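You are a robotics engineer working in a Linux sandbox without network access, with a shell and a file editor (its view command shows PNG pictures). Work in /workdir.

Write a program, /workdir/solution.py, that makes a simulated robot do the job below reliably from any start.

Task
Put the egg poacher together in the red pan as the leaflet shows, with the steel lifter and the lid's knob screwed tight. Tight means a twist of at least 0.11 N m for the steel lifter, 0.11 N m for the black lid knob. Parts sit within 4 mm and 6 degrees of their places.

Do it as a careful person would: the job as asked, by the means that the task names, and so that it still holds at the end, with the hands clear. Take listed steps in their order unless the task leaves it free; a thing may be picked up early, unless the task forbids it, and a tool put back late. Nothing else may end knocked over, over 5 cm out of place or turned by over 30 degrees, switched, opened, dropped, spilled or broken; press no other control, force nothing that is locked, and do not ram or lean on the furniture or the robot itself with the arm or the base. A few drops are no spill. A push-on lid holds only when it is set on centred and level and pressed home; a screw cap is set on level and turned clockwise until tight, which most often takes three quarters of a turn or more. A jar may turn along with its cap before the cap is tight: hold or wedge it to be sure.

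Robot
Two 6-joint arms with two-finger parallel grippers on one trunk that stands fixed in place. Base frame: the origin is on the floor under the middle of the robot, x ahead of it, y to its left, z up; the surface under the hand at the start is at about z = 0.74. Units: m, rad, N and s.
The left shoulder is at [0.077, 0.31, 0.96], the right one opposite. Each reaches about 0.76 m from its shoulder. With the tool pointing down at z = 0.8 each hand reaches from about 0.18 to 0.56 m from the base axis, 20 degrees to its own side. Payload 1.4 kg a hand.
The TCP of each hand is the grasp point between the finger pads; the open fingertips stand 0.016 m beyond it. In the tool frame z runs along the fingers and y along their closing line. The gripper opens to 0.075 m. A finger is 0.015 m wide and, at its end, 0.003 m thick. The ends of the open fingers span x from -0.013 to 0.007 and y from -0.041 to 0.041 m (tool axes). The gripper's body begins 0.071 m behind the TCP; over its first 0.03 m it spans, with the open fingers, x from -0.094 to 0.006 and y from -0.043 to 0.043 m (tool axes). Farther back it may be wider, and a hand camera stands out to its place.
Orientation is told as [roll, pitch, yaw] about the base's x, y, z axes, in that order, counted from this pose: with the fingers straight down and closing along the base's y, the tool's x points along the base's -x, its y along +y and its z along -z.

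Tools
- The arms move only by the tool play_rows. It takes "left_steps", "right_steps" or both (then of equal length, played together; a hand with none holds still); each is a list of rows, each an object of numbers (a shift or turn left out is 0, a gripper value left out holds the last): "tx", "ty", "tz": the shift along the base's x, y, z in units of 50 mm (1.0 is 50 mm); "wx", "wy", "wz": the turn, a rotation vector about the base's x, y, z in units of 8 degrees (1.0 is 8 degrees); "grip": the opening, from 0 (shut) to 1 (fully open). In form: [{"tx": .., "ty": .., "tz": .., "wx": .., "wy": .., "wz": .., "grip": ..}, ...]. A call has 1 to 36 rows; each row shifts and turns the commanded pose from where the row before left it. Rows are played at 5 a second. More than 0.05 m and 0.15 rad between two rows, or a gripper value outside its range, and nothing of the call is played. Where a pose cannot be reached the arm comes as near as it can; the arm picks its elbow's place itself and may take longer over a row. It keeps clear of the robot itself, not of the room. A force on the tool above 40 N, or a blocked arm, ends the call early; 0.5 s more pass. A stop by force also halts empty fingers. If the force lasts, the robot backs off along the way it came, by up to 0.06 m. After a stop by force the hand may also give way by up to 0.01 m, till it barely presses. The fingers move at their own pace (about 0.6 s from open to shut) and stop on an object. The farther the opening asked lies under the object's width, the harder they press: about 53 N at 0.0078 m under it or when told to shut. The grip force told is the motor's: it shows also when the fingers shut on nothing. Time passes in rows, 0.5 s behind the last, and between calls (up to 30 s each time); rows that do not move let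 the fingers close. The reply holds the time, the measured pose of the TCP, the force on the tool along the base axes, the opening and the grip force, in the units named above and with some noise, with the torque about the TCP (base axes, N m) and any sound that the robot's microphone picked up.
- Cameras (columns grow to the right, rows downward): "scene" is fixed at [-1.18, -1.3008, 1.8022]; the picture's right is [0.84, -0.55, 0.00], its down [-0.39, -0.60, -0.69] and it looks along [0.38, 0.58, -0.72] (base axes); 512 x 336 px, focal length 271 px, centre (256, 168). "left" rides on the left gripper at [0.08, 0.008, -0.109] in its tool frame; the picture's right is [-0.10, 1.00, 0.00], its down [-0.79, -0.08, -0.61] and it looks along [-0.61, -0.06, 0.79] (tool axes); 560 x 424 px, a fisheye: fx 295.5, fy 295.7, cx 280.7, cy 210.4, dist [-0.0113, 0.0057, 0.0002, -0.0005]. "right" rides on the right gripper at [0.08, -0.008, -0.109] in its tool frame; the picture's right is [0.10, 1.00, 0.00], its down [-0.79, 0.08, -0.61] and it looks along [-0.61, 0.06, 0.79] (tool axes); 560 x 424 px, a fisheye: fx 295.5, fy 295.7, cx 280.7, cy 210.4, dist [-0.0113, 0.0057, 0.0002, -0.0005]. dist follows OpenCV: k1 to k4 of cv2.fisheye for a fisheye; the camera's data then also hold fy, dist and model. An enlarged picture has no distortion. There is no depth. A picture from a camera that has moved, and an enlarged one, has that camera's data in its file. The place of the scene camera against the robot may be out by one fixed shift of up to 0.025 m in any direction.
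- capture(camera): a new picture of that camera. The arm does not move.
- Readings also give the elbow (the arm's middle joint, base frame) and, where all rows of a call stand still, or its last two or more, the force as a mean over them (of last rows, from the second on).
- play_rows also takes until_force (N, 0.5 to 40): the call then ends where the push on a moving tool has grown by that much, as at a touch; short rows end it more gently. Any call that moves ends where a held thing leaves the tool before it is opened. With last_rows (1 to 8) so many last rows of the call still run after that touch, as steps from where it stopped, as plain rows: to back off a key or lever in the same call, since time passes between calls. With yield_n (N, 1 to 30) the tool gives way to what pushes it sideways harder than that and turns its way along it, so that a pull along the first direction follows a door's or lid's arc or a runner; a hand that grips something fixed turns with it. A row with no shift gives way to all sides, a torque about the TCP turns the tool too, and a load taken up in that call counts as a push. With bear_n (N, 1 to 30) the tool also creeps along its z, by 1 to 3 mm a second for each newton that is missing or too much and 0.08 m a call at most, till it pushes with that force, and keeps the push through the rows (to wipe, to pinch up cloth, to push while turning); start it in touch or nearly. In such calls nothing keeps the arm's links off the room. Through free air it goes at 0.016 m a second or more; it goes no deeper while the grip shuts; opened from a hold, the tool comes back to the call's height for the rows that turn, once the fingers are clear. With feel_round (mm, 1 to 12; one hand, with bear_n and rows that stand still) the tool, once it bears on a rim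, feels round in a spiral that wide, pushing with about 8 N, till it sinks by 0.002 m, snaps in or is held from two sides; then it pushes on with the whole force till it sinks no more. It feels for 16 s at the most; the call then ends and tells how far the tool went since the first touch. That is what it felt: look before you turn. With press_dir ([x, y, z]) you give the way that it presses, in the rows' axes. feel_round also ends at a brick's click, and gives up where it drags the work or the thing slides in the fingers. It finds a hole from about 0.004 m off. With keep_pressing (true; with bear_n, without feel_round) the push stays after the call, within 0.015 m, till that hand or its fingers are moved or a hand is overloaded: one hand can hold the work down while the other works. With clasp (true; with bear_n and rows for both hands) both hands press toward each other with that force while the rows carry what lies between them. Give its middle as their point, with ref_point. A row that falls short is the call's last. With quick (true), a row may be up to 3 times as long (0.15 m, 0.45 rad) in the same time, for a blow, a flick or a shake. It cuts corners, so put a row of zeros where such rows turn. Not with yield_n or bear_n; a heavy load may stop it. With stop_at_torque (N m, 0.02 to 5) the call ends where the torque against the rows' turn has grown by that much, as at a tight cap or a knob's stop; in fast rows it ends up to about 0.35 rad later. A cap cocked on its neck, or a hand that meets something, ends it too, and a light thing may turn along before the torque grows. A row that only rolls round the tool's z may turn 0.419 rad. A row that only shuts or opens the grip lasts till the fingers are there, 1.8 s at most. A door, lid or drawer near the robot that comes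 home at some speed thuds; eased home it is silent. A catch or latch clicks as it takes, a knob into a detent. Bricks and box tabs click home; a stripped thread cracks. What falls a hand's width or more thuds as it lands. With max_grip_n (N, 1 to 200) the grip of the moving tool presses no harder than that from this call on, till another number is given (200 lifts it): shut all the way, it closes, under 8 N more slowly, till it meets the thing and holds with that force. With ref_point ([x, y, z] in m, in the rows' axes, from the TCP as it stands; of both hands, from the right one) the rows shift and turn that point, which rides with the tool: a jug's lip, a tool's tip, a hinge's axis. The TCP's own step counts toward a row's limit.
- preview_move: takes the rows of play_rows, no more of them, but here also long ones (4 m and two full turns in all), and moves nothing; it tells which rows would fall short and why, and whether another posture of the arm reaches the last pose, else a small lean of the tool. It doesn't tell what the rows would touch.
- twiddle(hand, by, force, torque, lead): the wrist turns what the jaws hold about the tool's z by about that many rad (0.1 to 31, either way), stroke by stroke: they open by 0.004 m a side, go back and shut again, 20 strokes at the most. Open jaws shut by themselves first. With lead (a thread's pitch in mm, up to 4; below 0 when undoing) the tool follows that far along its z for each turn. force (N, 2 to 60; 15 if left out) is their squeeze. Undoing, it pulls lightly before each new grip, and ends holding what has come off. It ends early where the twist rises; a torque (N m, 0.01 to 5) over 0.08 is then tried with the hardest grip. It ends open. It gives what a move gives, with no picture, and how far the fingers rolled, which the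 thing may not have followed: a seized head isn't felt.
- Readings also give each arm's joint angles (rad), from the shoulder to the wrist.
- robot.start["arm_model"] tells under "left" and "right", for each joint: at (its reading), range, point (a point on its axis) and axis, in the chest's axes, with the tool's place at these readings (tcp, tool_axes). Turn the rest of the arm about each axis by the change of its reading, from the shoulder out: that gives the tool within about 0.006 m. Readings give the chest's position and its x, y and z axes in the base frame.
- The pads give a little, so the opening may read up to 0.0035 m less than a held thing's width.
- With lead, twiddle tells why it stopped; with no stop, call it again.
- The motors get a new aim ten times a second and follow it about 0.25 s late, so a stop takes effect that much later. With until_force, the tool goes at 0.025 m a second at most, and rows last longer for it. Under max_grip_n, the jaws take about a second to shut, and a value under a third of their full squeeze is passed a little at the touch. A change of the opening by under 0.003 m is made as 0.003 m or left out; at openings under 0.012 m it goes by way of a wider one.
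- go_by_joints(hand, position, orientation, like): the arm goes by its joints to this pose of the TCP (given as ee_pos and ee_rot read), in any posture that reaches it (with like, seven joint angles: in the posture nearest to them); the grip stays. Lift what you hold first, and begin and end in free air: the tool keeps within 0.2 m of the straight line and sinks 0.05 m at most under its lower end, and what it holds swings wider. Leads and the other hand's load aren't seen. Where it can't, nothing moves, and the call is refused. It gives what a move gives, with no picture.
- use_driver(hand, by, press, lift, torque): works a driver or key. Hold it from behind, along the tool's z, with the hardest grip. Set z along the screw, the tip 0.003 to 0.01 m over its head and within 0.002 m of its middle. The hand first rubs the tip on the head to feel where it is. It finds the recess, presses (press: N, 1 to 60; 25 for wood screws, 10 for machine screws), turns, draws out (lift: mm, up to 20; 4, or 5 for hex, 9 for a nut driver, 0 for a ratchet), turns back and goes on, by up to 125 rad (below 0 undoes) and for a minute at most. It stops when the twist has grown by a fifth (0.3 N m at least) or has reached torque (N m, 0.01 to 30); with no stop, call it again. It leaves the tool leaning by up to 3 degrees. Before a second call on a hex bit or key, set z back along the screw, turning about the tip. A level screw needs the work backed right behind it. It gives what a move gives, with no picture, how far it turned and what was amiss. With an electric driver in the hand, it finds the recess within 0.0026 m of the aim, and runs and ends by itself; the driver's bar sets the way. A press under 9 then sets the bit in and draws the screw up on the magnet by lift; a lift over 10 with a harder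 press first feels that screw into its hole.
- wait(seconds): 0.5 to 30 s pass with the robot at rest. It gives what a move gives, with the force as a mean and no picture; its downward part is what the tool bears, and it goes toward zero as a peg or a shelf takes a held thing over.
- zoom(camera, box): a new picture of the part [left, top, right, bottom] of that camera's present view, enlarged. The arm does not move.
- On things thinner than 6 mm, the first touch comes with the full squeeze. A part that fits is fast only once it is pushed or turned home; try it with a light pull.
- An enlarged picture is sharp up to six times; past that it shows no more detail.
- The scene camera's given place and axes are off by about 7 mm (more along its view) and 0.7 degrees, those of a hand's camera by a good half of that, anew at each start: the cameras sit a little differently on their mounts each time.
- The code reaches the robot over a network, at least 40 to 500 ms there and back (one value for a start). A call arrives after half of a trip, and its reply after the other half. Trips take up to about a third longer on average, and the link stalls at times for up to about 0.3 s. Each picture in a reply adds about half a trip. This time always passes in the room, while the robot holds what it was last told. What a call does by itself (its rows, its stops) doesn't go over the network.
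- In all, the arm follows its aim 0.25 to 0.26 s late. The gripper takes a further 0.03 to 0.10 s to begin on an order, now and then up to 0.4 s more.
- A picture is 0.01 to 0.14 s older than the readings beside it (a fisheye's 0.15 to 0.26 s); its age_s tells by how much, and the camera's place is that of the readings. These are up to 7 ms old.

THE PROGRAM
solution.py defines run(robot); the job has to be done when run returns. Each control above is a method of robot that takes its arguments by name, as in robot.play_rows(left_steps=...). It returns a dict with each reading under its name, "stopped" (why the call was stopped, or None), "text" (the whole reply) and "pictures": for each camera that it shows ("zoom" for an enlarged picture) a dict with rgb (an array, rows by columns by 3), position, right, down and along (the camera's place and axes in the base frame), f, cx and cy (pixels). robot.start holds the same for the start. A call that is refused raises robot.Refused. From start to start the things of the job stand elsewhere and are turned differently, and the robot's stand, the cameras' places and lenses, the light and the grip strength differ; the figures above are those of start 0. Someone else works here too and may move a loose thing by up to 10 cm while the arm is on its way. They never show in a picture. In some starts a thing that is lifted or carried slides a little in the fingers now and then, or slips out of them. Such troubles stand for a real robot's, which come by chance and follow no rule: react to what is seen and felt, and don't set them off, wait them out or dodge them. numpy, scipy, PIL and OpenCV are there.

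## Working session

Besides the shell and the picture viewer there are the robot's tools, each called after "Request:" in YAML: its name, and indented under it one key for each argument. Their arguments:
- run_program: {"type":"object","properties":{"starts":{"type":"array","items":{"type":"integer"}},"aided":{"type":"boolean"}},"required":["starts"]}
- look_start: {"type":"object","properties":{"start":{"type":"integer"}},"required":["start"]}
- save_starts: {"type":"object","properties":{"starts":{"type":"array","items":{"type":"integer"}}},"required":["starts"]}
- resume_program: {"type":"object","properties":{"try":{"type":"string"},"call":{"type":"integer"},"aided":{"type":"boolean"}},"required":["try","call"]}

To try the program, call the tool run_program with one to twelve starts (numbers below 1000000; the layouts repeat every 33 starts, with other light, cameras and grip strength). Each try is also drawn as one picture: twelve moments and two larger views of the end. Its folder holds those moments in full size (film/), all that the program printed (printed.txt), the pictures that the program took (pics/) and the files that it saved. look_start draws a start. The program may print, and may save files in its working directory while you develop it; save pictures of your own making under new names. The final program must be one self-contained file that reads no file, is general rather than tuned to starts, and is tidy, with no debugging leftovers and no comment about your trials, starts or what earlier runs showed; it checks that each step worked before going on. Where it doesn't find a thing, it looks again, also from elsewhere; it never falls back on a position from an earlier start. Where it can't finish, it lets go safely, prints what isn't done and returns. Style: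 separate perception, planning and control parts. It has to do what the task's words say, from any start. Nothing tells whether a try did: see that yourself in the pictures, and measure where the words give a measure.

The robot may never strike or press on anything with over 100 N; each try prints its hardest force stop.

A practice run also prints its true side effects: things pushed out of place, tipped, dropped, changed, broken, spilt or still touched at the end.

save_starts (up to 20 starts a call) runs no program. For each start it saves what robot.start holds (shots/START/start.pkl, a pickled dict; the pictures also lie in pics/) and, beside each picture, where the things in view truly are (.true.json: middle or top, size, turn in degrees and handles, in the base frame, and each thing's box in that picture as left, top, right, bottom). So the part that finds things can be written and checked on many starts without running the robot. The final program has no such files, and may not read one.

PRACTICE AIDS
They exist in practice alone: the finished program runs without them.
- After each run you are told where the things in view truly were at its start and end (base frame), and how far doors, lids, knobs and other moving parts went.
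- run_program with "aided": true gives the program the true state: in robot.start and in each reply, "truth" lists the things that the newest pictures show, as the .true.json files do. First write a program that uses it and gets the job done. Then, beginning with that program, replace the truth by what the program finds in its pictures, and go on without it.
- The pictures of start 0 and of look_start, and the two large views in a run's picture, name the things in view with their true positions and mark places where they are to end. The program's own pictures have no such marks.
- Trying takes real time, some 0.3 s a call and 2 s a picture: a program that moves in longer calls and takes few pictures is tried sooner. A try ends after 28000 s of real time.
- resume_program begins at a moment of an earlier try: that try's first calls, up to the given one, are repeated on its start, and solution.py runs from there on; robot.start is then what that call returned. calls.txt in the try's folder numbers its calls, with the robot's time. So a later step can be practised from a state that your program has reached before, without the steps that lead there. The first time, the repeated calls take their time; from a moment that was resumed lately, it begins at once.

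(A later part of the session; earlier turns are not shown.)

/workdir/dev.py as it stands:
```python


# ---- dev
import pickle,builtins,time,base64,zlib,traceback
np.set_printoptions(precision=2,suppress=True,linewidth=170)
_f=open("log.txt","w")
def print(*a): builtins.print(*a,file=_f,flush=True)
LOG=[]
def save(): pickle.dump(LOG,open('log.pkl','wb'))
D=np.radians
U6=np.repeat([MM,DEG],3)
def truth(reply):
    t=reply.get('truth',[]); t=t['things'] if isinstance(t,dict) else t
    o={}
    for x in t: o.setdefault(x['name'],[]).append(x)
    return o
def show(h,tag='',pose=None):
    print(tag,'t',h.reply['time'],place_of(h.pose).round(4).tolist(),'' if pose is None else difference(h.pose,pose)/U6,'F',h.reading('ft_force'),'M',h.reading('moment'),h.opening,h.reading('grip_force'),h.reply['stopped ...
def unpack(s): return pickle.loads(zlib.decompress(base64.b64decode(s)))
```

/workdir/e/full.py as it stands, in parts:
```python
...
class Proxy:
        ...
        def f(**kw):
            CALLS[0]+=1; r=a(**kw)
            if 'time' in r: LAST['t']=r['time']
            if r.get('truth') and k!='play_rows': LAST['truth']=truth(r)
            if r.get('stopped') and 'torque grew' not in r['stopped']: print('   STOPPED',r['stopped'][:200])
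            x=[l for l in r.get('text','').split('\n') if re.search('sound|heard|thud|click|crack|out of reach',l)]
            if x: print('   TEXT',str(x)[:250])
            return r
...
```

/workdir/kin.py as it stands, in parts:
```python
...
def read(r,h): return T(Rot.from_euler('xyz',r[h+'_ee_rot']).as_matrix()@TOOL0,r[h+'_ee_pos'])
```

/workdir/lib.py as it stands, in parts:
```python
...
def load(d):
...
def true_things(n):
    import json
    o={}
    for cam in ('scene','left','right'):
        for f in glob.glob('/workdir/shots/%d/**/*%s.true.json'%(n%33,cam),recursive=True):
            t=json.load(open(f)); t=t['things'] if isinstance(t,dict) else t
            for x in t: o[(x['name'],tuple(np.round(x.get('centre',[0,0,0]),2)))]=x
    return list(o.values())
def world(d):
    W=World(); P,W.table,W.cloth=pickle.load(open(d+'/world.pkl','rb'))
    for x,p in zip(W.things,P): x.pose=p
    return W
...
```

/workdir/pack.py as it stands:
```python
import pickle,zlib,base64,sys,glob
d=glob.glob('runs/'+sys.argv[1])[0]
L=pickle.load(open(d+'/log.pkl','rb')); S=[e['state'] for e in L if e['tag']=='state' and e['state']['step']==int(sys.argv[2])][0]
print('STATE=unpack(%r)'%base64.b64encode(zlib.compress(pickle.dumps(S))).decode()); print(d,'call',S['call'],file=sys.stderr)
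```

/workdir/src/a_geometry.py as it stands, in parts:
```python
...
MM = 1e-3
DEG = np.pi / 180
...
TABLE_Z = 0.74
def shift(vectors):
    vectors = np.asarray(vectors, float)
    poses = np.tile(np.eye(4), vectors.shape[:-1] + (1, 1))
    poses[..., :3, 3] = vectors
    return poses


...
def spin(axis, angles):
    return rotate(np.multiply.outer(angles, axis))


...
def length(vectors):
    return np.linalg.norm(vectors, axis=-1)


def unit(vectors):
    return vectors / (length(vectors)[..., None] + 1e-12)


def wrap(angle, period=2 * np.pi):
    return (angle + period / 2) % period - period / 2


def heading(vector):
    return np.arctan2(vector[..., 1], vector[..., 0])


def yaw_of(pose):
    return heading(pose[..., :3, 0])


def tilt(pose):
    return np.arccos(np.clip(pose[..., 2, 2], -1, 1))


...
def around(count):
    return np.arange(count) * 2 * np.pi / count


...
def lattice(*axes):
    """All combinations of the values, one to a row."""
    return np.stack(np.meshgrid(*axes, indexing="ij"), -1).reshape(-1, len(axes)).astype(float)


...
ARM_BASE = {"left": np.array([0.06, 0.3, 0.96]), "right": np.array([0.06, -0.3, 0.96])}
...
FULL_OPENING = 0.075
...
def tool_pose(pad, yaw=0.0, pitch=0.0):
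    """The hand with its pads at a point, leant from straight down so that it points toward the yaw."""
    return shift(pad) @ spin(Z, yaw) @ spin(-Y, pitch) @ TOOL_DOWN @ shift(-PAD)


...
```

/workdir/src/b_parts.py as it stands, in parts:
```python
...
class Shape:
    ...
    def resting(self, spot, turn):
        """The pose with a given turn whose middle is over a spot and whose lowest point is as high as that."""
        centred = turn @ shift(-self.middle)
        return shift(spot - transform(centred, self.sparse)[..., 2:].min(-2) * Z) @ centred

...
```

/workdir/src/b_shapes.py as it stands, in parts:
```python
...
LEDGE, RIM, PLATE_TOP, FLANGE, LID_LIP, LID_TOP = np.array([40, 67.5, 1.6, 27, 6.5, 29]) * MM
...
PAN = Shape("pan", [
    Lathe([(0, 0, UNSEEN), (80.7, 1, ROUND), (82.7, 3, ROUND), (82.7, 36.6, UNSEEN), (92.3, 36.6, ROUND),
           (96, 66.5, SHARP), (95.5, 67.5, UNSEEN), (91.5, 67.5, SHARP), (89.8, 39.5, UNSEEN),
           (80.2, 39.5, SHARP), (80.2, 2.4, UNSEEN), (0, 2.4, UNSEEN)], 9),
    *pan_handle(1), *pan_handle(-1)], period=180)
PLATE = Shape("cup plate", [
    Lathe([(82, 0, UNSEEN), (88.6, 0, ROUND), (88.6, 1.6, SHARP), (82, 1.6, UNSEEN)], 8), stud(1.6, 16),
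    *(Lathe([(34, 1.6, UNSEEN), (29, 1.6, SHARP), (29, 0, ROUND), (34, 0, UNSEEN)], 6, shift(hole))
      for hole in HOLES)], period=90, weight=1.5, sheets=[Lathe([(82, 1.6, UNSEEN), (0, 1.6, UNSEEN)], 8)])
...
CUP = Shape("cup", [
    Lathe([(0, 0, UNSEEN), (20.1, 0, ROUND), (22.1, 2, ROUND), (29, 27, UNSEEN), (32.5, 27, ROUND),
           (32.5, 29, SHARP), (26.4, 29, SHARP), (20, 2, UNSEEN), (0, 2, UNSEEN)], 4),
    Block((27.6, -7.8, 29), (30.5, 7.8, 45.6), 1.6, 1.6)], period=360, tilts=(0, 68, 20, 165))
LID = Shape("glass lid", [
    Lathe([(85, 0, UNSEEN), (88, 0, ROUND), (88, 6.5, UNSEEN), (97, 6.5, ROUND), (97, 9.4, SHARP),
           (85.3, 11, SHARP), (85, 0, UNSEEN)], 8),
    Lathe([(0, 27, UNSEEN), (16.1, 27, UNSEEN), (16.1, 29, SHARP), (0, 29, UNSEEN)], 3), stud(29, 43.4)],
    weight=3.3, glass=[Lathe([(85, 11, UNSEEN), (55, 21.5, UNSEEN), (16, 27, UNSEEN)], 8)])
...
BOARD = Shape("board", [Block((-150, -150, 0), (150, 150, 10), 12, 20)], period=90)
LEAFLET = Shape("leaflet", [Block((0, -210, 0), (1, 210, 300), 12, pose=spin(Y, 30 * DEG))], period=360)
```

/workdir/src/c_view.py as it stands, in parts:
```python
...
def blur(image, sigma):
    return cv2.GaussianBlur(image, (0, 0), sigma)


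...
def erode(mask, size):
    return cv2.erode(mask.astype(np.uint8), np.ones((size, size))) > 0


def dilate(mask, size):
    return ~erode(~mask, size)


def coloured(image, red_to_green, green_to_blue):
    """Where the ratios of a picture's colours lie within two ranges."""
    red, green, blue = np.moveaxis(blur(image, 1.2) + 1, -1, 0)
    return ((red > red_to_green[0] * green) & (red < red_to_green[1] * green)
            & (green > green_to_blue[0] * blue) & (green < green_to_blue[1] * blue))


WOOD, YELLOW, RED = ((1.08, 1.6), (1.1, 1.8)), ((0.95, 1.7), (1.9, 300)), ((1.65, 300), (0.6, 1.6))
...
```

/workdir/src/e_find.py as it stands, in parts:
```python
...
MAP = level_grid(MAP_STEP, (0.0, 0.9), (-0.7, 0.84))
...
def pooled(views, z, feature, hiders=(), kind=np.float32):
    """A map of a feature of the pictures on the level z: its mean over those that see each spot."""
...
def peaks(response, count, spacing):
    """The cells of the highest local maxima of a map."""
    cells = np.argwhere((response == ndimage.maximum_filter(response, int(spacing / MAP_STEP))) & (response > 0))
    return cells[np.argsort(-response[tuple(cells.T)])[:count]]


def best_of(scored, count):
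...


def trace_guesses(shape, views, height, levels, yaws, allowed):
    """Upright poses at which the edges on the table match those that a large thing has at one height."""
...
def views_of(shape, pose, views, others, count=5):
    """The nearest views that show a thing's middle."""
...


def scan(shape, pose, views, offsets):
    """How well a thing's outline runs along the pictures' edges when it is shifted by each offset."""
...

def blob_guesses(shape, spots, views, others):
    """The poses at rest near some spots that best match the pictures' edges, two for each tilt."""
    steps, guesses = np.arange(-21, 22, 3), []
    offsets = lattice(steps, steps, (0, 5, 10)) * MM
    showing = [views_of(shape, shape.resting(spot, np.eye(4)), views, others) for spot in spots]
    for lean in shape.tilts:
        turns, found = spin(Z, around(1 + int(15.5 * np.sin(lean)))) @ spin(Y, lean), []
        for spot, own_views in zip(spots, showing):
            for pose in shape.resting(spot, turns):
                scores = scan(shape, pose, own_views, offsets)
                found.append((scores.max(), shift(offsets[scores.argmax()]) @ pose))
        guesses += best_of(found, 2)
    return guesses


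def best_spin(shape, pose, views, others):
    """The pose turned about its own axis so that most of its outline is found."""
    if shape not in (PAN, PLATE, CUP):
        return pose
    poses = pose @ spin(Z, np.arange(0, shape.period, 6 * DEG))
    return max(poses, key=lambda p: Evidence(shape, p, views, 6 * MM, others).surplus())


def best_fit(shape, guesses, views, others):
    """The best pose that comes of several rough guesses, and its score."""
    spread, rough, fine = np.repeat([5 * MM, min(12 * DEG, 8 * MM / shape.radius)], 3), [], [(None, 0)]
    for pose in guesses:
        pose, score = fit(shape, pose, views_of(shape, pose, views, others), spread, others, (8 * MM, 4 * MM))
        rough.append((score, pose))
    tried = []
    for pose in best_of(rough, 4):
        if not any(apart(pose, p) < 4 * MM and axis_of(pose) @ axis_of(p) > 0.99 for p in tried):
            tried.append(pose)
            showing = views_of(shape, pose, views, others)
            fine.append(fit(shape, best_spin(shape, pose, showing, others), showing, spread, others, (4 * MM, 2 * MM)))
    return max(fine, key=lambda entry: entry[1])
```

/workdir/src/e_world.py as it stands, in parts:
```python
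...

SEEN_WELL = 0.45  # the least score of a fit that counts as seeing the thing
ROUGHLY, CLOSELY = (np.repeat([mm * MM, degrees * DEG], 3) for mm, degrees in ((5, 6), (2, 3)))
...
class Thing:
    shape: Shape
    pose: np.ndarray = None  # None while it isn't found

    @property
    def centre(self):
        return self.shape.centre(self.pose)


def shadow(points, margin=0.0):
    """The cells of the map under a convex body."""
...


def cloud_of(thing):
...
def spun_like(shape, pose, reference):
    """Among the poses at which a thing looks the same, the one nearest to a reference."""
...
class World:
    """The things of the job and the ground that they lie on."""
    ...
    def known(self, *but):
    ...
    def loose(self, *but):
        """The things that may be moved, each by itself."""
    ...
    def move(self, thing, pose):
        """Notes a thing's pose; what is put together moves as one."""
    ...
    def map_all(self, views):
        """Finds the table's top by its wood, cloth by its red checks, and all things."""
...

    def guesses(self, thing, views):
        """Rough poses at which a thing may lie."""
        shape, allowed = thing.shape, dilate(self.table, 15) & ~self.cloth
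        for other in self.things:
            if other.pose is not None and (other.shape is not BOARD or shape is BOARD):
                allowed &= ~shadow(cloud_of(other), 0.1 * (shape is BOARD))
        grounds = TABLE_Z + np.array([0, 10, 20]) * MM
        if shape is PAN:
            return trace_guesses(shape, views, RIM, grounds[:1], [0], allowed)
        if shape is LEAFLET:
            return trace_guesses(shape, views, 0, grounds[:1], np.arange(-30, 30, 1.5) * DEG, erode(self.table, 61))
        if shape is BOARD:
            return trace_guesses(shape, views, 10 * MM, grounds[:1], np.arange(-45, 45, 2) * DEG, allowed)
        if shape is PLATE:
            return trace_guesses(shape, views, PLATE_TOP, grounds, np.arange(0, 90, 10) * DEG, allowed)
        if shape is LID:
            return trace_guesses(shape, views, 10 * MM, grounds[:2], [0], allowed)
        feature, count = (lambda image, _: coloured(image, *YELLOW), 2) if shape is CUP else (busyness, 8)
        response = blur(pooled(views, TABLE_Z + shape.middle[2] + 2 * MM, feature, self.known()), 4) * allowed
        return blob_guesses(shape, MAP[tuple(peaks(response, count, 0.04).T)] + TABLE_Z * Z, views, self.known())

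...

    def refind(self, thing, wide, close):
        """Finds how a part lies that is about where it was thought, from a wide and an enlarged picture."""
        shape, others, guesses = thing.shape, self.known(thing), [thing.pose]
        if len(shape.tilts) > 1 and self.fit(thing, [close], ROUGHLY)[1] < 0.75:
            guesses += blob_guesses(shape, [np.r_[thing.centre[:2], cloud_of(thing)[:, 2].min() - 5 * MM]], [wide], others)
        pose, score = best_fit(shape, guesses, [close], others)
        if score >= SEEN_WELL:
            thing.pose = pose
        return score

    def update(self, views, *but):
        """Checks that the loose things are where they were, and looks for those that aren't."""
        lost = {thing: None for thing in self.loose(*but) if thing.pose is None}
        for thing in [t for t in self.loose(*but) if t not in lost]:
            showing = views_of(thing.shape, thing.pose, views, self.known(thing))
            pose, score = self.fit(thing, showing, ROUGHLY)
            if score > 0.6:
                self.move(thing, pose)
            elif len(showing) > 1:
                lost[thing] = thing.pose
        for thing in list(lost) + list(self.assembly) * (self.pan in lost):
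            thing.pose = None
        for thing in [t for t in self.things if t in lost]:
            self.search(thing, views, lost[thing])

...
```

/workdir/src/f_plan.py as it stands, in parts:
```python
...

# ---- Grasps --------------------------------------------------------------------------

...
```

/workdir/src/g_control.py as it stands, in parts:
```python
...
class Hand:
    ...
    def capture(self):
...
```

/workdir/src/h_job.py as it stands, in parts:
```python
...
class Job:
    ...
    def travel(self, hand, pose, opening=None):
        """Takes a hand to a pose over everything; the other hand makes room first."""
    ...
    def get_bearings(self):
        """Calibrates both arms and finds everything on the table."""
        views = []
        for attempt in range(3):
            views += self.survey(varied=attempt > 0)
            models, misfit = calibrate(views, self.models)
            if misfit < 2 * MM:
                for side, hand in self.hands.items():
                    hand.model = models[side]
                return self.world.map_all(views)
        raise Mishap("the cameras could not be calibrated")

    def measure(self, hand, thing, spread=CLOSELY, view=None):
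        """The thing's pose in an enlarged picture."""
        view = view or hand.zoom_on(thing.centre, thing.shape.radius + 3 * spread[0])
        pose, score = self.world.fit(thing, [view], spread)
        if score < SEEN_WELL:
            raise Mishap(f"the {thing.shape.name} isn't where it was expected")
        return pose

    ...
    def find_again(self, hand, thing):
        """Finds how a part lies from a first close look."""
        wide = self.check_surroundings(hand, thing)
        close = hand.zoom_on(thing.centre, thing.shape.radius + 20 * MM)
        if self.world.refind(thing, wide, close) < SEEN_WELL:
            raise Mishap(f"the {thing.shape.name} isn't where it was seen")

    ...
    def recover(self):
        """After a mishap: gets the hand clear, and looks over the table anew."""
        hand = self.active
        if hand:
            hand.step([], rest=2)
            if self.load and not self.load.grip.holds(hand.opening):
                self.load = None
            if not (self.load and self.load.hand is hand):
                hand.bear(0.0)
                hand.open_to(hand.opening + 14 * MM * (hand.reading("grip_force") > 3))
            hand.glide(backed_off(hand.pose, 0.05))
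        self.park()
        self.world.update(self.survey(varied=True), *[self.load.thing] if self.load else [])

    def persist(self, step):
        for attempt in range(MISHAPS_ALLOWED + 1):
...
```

View /workdir/v/a.png

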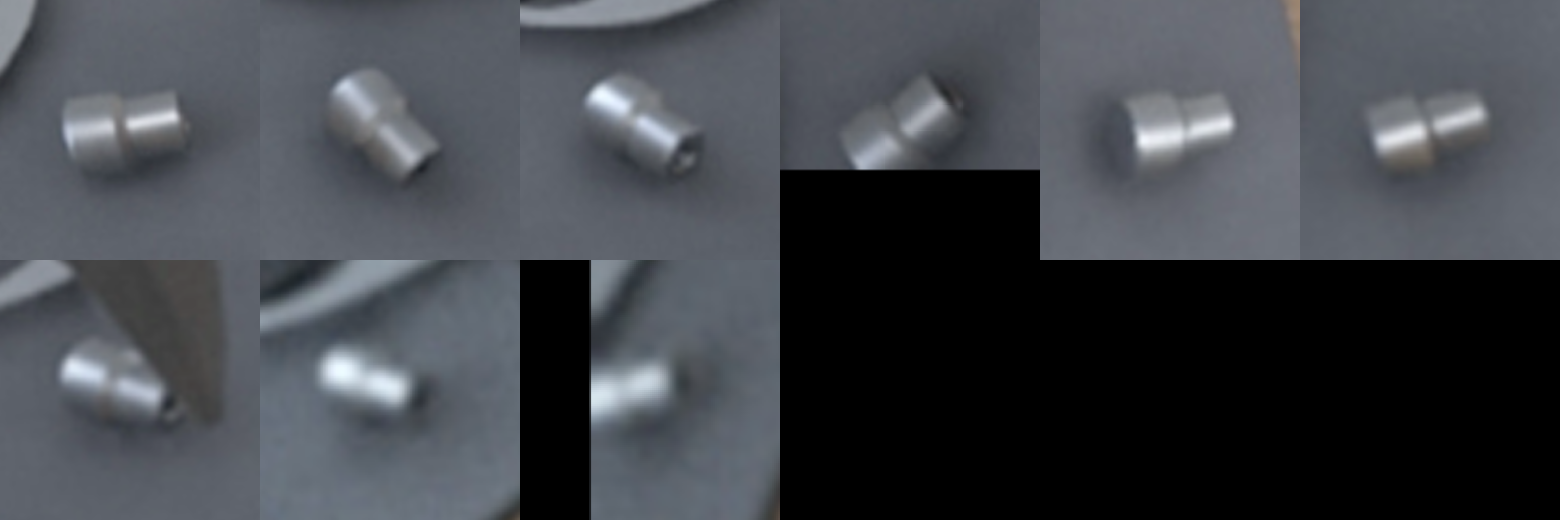

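```bash
cd /workdir; python3 - <<'E'
def sub(f,a,b):
    s=open(f).read(); assert s.count(a)==1,(f,a,s.count(a)); open(f,'w').write(s.replace(a,b))
g='src/e_find.py'
s=open(g).read(); a=s.index('def blob_guesses'); b=s.index('def best_spin')
s=s[:a]+'''def spot_guesses(shape, spot, views):
    """The poses at rest near a spot on the ground that best match the pictures' edges, some for each tilt."""
    steps, guesses = np.arange(-20, 21, 2), []
    offsets = lattice(steps, steps, (0, 5, 10) if len(views) > 1 else (5,)) * MM
    for lean in shape.tilts:
        poses = shape.resting(spot, spin(Z, around(1 + int(15.5 * np.sin(lean)))) @ spin(Y, lean))
        scans = [scan(shape, pose, views, offsets) for pose in poses]
        guesses += best_of([(s.max(), shift(offsets[s.argmax()]) @ pose) for s, pose in zip(scans, poses)], 1 + len(poses) // 8)
    return guesses


'''+s[b:]
s=s.replace("    for pose in best_of(rough, 4):","    for pose in best_of(rough, 3):")
open(g,'w').write(s)
g='src/e_world.py'
s=open(g).read(); a=s.index('    def guesses(self'); b=s.index('    def refind(')
s=s[:a]+'''    def free_for(self, shape):
        """The cells of the map at which the middle of a thing may lie."""
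        free = dilate(self.table, 15) & ~self.cloth
        for other in self.things:
            if other.pose is not None and (other.shape is not BOARD or shape is BOARD):
                free &= ~shadow(cloud_of(other), 0.1 * (shape is BOARD))
        return free

    def guesses(self, shape, views):
        """Rough poses at which a thing may lie, in groups by their spot, and how much each spot stands out."""
        free, grounds = self.free_for(shape), TABLE_Z + np.array([0, 10, 20]) * MM
        traces = {PAN: (RIM, grounds[:1], [0], free),
                  LEAFLET: (0, grounds[:1], np.arange(-30, 30, 1.5) * DEG, erode(self.table, 61)),
                  BOARD: (10 * MM, grounds[:1], np.arange(-45, 45, 2) * DEG, free),
                  PLATE: (PLATE_TOP, grounds, np.arange(0, 90, 10) * DEG, free),
                  LID: (10 * MM, grounds[:2], [0], free)}
        if shape in traces:
            yield trace_guesses(shape, views, *traces[shape]), 1
            return
        feature, count = (lambda image, _: coloured(image, *YELLOW), 2) if shape is CUP else (busyness, 6)
        response = blur(pooled(views, TABLE_Z + shape.middle[2] + 2 * MM, feature, self.known()), 4) * free
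        for i, j in peaks(response, count, 0.04):
            spot = MAP[i, j] + TABLE_Z * Z
            showing = views_of(shape, shape.resting(spot, np.eye(4)), views, self.known())
            yield spot_guesses(shape, spot, showing), response[i, j] / response.max()

    def search(self, thing, views, former=None):
        """Looks for a thing where it was and all over the table; unless it is sure, the candidates are kept."""
        found = []
        for guesses, weight in itertools.chain([([former], 1)] * (former is not None), self.guesses(thing.shape, views)):
            pose, score = best_fit(thing.shape, guesses, views, self.known())
            found += [(score + 0.2 * weight, pose)] * int(score > 0.25)
            if score > SURE + 0.1:
                break
        thing.candidates = [] if max([merit for merit, _ in found], default=0) > SURE + 0.15 else best_of(found, 5)
        for pose in best_of(found, 1):
            self.move(thing, pose if former is None or thing is not self.pan else spun_like(PAN, pose, former))
        return max([merit for merit, _ in found], default=0)

'''+s[b:]
s=s.replace("guesses += blob_guesses(shape, [np.r_[thing.centre[:2], cloud_of(thing)[:, 2].min() - 5 * MM]], [wide], others)","guesses += spot_guesses(shape, np.r_[thing.centre[:2], cloud_of(thing)[:, 2].min() - 5 * MM], [wide])")
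s=s.replace("if score > 0.6:","if score > SURE:")
s=s.replace("SEEN_WELL = 0.45  # the least score of a fit that counts as seeing the thing","SEEN_WELL, SURE = 0.45, 0.6  # scores of a fit: enough where a thing is expected, and enough anywhere")
s=s.replace("    pose: np.ndarray = None  # None while it isn't found\n","    pose: np.ndarray = None  # None while it isn't found\n    candidates: list = field(default_factory=list)  # poses that need a closer look\n")
open(g,'w').write(s)
g='src/h_job.py'
sub(g,"                return self.world.map_all(views)\n","                self.world.map_all(views)\n                return self.inspect_candidates()\n")
sub(g,"*[self.load.thing] if self.load else [])\n","*[self.load.thing] if self.load else [])\n        self.inspect_candidates()\n")
sub(g,'''    def measure(self, hand''','''    def inspect_candidates(self):
        """Takes a closer look at the things that the survey left in doubt."""
        free = [hand for hand in self.hands.values() if not (self.load and self.load.hand is hand)]
        for thing in self.world.loose():
            while thing.candidates:
                self.world.move(thing, thing.candidates.pop(0))
                hand = min(free, key=lambda h: length(thing.centre - ARM_BASE[h.side]))
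                self.travel(hand, viewing_pose(hand.side, thing.centre), FULL_OPENING)
                if self.world.refind(thing, hand.capture(), self.zoom_on(hand, thing, 25 * MM)) > SEEN_WELL + 0.05:
                    thing.candidates = []
                elif thing is not self.world.pan:
                    thing.pose = None

    @staticmethod
    def zoom_on(hand, thing, margin):
        return hand.zoom_on(thing.centre, thing.shape.radius + margin)

    def measure(self, hand''')
sub(g,"hand.zoom_on(thing.centre, thing.shape.radius + 3 * spread[0])","self.zoom_on(hand, thing, 3 * spread[0])")
sub(g,"hand.zoom_on(thing.centre, thing.shape.radius + 20 * MM)","self.zoom_on(hand, thing, 20 * MM)")
sub('src/f_plan.py','''# ---- Grasps ---''','''def viewing_pose(side, point):
    """A tool pose from which the hand's camera has a good view of a point on the table."""
    away = (point - ARM_BASE[side]) * [1, 1, 0]
    distance = np.clip(length(away) + 0.01, 0.28, 0.55)
    pitch = np.interp(length(away), (0.2, 0.4, 0.65), (-5, 10, 30)) * DEG
    return tool_pose(np.r_[(ARM_BASE[side] + distance * unit(away))[:2], TABLE_Z + 0.14], heading(away), pitch)


# ---- Grasps ---''')
E
cat > t14.py <<'E'
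from lib import *
from t12 import tt
import json
NAMES={'pan':'red poacher pan','cup':'poaching cup','lid knob':'black lid knob'}
def check(W,t):
    out=[]
    for x in W.things:
        if x.pose is None: out.append(x.shape.name+' MISSING'); continue
        c=x.shape.centre(x.pose)
        cand=[y for n,ys in t.items() for y in ys if n==NAMES.get(x.shape.name,x.shape.name) or x.shape is BOARD and 'board' in n]
        if not cand: continue
        y=min(cand,key=lambda y:length(c-y['centre']))
        d=length((c-y['centre'])[:2])/MM; dt=tilt(x.pose)/DEG-y['tilt']; dy=wrap(yaw_of(x.pose)-y['yaw']*DEG,x.shape.period)/DEG if x.shape in(CUP,PLATE) else wrap(yaw_of(x.pose)-(y['yaw']+90)*DEG,np.pi)/DEG if x.shape is PAN else 0
        if d>(45 if x.shape is LEAFLET else 22) or abs(dt)>6 and x.shape is not LEAFLET or abs(dy)>7: out.append('%s d%.0f dt%.0f dy%.0f'%(x.shape.name,d,dt,dy))
    return out
if __name__=='__main__':
  for d in sys.argv[1:]:
    V,models,L=load(d); t={}; t0=time.time()
    for x in true_things(int(d.split('start')[1])): t.setdefault(x['name'],[]).append(x)
    W=World(); S=[]; f=W.search; W.search=lambda *a:S.append(f(*a))
    W.map_all(V)
    print(d[5:],np.array(S)-0.2,[len(x.candidates) for x in W.things if x.candidates],round(time.time()-t0),check(W,t),flush=True)
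E
export OMP_NUM_THREADS=1; (python3 t14.py runs/026_start0 runs/022_start{0,2,3,4,5} > o1.txt 2>&1 & python3 t14.py runs/022_start{1,6,7,8,9,10} > o2.txt 2>&1; wait); cat o1.txt o2.txt
```

```text
026_start0 [0.77 0.92 0.85 0.85 0.83 0.63 0.76 0.86 0.81 0.76 0.86 0.39] [5] 51 ['steel lifter d4 dt7 dy0']
022_start0 [0.77 0.76 0.86 0.85 0.84 0.64 0.76 0.86 0.81 0.76 0.86 0.47] [5] 45 []
022_start2 [0.79 0.92 0.73 0.7  0.89 0.69 0.83 0.8  0.84 0.82 0.85 0.56] [] 44 []
022_start3 [0.79 0.93 0.82 0.64 0.89 0.69 0.81 0.83 0.86 0.82 0.86 0.62] [] 39 []
022_start4 [0.78 0.93 0.82 0.81 0.88 0.69 0.81 0.81 0.81 0.83 0.83 0.55] [] 45 []
022_start5 [0.75 0.89 0.85 0.73 0.81 0.74 0.82 0.78 0.83 0.66 0.91 0.64] [] 44 []
022_start1 [0.79 0.9  0.82 0.71 0.88 0.67 0.78 0.83 0.85 0.79 0.82 0.46] [5] 52 ['steel lifter d7 dt-8 dy0']
022_start6 [0.73 0.66 0.8  0.78 0.81 0.72 0.79 0.8  0.74 0.78 0.86 0.57] [] 43 []
022_start7 [0.79 0.8  0.78 0.76 0.83 0.75 0.87 0.81 0.82 0.81 0.83 0.55] [] 44 []
022_start8 [0.8  0.87 0.82 0.78 0.77 0.65 0.76 0.78 0.78 0.76 0.81 0.62] [] 41 []
022_start9 [0.76 0.84 0.83 0.74 0.83 0.75 0.76 0.8  0.77 0.79 0.9  0.58] [] 47 []
022_start10 [0.78 0.81 0.78 0.75 0.84 0.74 0.83 0.82 0.82 0.81 0.82 0.62] [] 37 []
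```

```bash
cd /workdir; ls; wc -l src/*.py; cat mk.sh; cat e/full.py; ls runs | tail -20
```

```text
R.pkl
__pycache__
ba.py
ba2.py
cal0.pkl
cal1.pkl
cal2.pkl
dev.py
e
fit.py
fit2.py
kin.py
kin0.py
lib.py
m.py
mk.sh
mont.py
o1.txt
o2.txt
pack.py
pics
ref.pkl
runs
sh.py
shots
solution.py
src
src_old
src_old2
start0
t1.py
t10.py
t11.py
t12.py
t13.py
t14.py
t15.py
t16.py
t17.py
t18.py
t19.py
t2.py
t20.py
t21.py
t3.py
t4.py
t5.py
t6.py
t7.py
t8.py
t9.py
tab.py
v
  220 src/a_geometry.py
  160 src/b_parts.py
   42 src/b_shapes.py
  282 src/c_view.py
   95 src/d_fit.py
  114 src/e_find.py
  182 src/e_world.py
  277 src/f_plan.py
  136 src/g_control.py
  319 src/h_job.py
 1827 total
#!/bin/bash
# mk.sh script.py [runglob [checkpoint]] : dev solution
{ cat /workdir/src/*.py /workdir/dev.py; [ -n "$2" ] && python3 /workdir/pack.py $2 $3; cat $1; } > /workdir/solution.py; python3 -m py_compile /workdir/solution.py
CALLS=[0]; LAST={}; JOB=[None]
class Proxy:
    def __init__(s,r): s._r=r
    def __getattr__(s,k):
        a=getattr(s._r,k)
        if k not in ('play_rows','capture','zoom','wait'): return a
        def f(**kw):
            CALLS[0]+=1; r=a(**kw)
            if 'time' in r: LAST['t']=r['time']
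            if r.get('truth') and k!='play_rows': LAST['truth']=truth(r)
            if r.get('stopped') and 'torque grew' not in r['stopped']: print('   STOPPED',r['stopped'][:200])
            x=[l for l in r.get('text','').split('\n') if re.search('sound|heard|thud|click|crack|out of reach',l)]
            if x: print('   TEXT',str(x)[:250])
            return r
        return f
import re
NAMES={'pan':'red poacher pan','cup':'poaching cup','lid knob':'black lid knob'}
def true_of(thing,pose):
    c=thing.shape.centre(pose); xs=LAST.get('truth',{}).get(NAMES.get(thing.shape.name,thing.shape.name),[])
    if not xs: return ''
    x=min(xs,key=lambda x:length(c-x['centre']))
    return 'true %s y%.0f t%.0f err %s'%(x['centre'],x['yaw'],x['tilt'],((c-x['centre'])/MM).round(1))
def brief(t): return 'None' if t.pose is None else '%s y%.0f t%.0f'%(t.centre.round(3).tolist(),yaw_of(t.pose)/DEG,tilt(t.pose)/DEG)
def keep(view,tag,items=(),**k):
    p=dict(view.picture); p['rgb']=cv2.imencode('.jpg',p['rgb'],[1,97,cv2.IMWRITE_JPEG_SAMPLING_FACTOR,cv2.IMWRITE_JPEG_SAMPLING_FACTOR_444])[1]
    LOG.append(dict(tag=tag,pic=p,side=view.side,opening=view.opening,pose=view.pose,items=list(items),**k)); return len(LOG)-1
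def snap(W): return [t.pose for t in W.things]
def wrapm(cls,name,after=None,before=None):
    f=getattr(cls,name)
    def g(s,*a,**k):
        if before: before(s,*a,**k)
        r=f(s,*a,**k)
        if after: after(s,r,*a,**k)
        return r
    setattr(cls,name,g)
def T(): return '[%d %.0fs]'%(CALLS[0],LAST.get('t',0))
def _fit(W,r,thing,views,spread,pose=None):
    if len(views)!=1: print('    refit',thing.shape.name,len(views),round(r[1],2)); return
    if views[0].lens is not None: print('    watch',thing.shape.name,round(r[1],2)); return
    n=keep(views[0],'fit '+thing.shape.name,[(thing.shape.name,r[0])],world=snap(W),thing=W.things.index(thing))
    print('    #%d fit'%n,thing.shape.name,'s%.2f'%r[1],'moved',(difference(r[0],thing.pose)/U6).round(1),'y%.1f t%.1f'%(yaw_of(r[0])/DEG,tilt(r[0])/DEG),true_of(thing,r[0]))
wrapm(World,'fit',_fit)
def _refind(W,r,thing,wide,close):
    keep(wide,'wide',[(t.shape.name,t.pose) for t in W.known() if t.shape is not LEAFLET],world=snap(W)); n=keep(close,'refind',[(thing.shape.name,thing.pose)],world=snap(W),thing=W.things.index(thing))
    print('    #%d refind'%n,thing.shape.name,'s%.2f'%r,brief(thing),true_of(thing,thing.pose))
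wrapm(World,'refind',_refind)
wrapm(World,'search',lambda W,r,t,*a:print('  search',t.shape.name,'s%.2f'%r,brief(t)))
def _views(W,views,*a):
    n=len(LOG)
    for v in views: keep(v,'survey' if not any(e['tag']=='mapped' for e in LOG) else 'resurvey',group=n)
    LOG.append(dict(tag='cal',models={s:(m.given_mount,m.errors) for s,m in JOB[0].models.items()})); LOG.append(dict(tag='mapped',world=snap(W))); save()
wrapm(World,'map_all',before=_views); wrapm(World,'update',before=_views)
def ginfo(shape,grip,g): return 'grip%d pitch %.0f'%(GRIPS[shape].index(grip),np.arctan2(-g[2,0],-g[2,2])/DEG)
wrapm(Planner,'placing',lambda P,r,side,grip,held:print('  placing','goal' if r[0] in P.goals else 'stop','fall'*(r[0].fall>0),place_of(r[0].pose).round(3).tolist(),'tilt %.0f'%(tilt(r[0].pose)/DEG),'q',P.rater.models[side].joints(r[1])))
wrapm(Job,'pick_up',lambda J,r,t,P:print('  picked',J.load.hand.side,ginfo(t.shape,J.load.grip,inverse(J.load.held)),'w',J.load.hand.opening,'F',J.load.hand.reading('ft_force'),'q',J.load.hand.q),lambda J,t,P:print(T(),'PICK',t.shape.name,brief(t),'cost %.1f'%P.grasp(t.pose)[0]))
wrapm(Hand,'approach',lambda h,r,poses,**k:print('    approached',(difference(h.pose,poses[-1])/U6).round(1),'F',h.force.round(1)))
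wrapm(Hand,'touch_down',lambda h,r,p:print('    down %.1f'%(r/MM),(difference(h.pose,p)/U6).round(1),'F',h.force.round(1)))
wrapm(Job,'misfit',lambda J,r,h,t,p:print('  MISFIT',t.shape.name,(r/U6).round(1)))
def _follow(h,r,path,*a,**k):
    if 'stop_at_torque' in k: print('    stroke',r,'yaw %.0f -> %.0f'%(yaw_of(h.model.tool(path[0]))/DEG,yaw_of(h.pose)/DEG),'F',h.reading('ft_force'),'Mz',h.reading('moment')[2],'w',h.opening)
wrapm(Hand,'follow',_follow)
def state(J):
    W=J.world; i=W.things.index
    return dict(models={s:(m.given_mount,m.errors) for s,m in J.models.items()},poses=snap(W),asm={i(t):p for t,p in W.assembly.items()},maps=[np.packbits(m) for m in (W.table,W.cloth,W.rack)],active=J.active and J.active.side,lens={s:{k:v for k,v in h.lens.picture.items() if k!='rgb'} for s,h in J.hands.items()})
def run(robot):
    robot=Proxy(robot); first=0
    if 'STATE' in globals():
        S=STATE; first=S['step']; CALLS[0]=S['call']
        for s in SIDES: robot.start.setdefault('pictures',{})[s]=dict(S['lens'][s],rgb=np.zeros((424,560,3),np.uint8))
    J=JOB[0]=Job(robot); W=J.world
    try:
        if 'STATE' in globals():
            for s,h in J.hands.items(): h.model=ArmModel(s,*S['models'][s])
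            for t,p in zip(W.things,S['poses']): t.pose=p
            W.assembly={W.things[k]:p for k,p in S['asm'].items()}; J.active=J.hands.get(S['active'])
            W.table,W.cloth,W.rack=(np.unpackbits(m)[:W.table.size].reshape(W.table.shape)>0 for m in S['maps'])
            LOG.append(dict(tag='cal',models=S['models'])); LOG.append(dict(tag='mapped',world=snap(W)))
        else: J.get_bearings()
        for k,(name,step) in list(enumerate(J.steps()))[first:globals().get('UNTIL',99)]:
            LOG.append(dict(tag='state',state=dict(state(J),step=k,call=CALLS[0]))); print(T(),'STEP',k,name,'cpu %.0f'%time.process_time()); save()
            J.persist(step)
        J.park(); print(T(),'DONE cpu %.0f'%time.process_time())
    except Mishap as m: print(T(),'GAVE UP',m)
    except Exception: print(traceback.format_exc())
    save()
018_start0
019_start0
020_start0
021_start0
022_start0
022_start1
022_start10
022_start2
022_start3
022_start4
022_start5
022_start6
022_start7
022_start8
022_start9
023_start0
024_start0
025_start0
026_start0
026_start1
```

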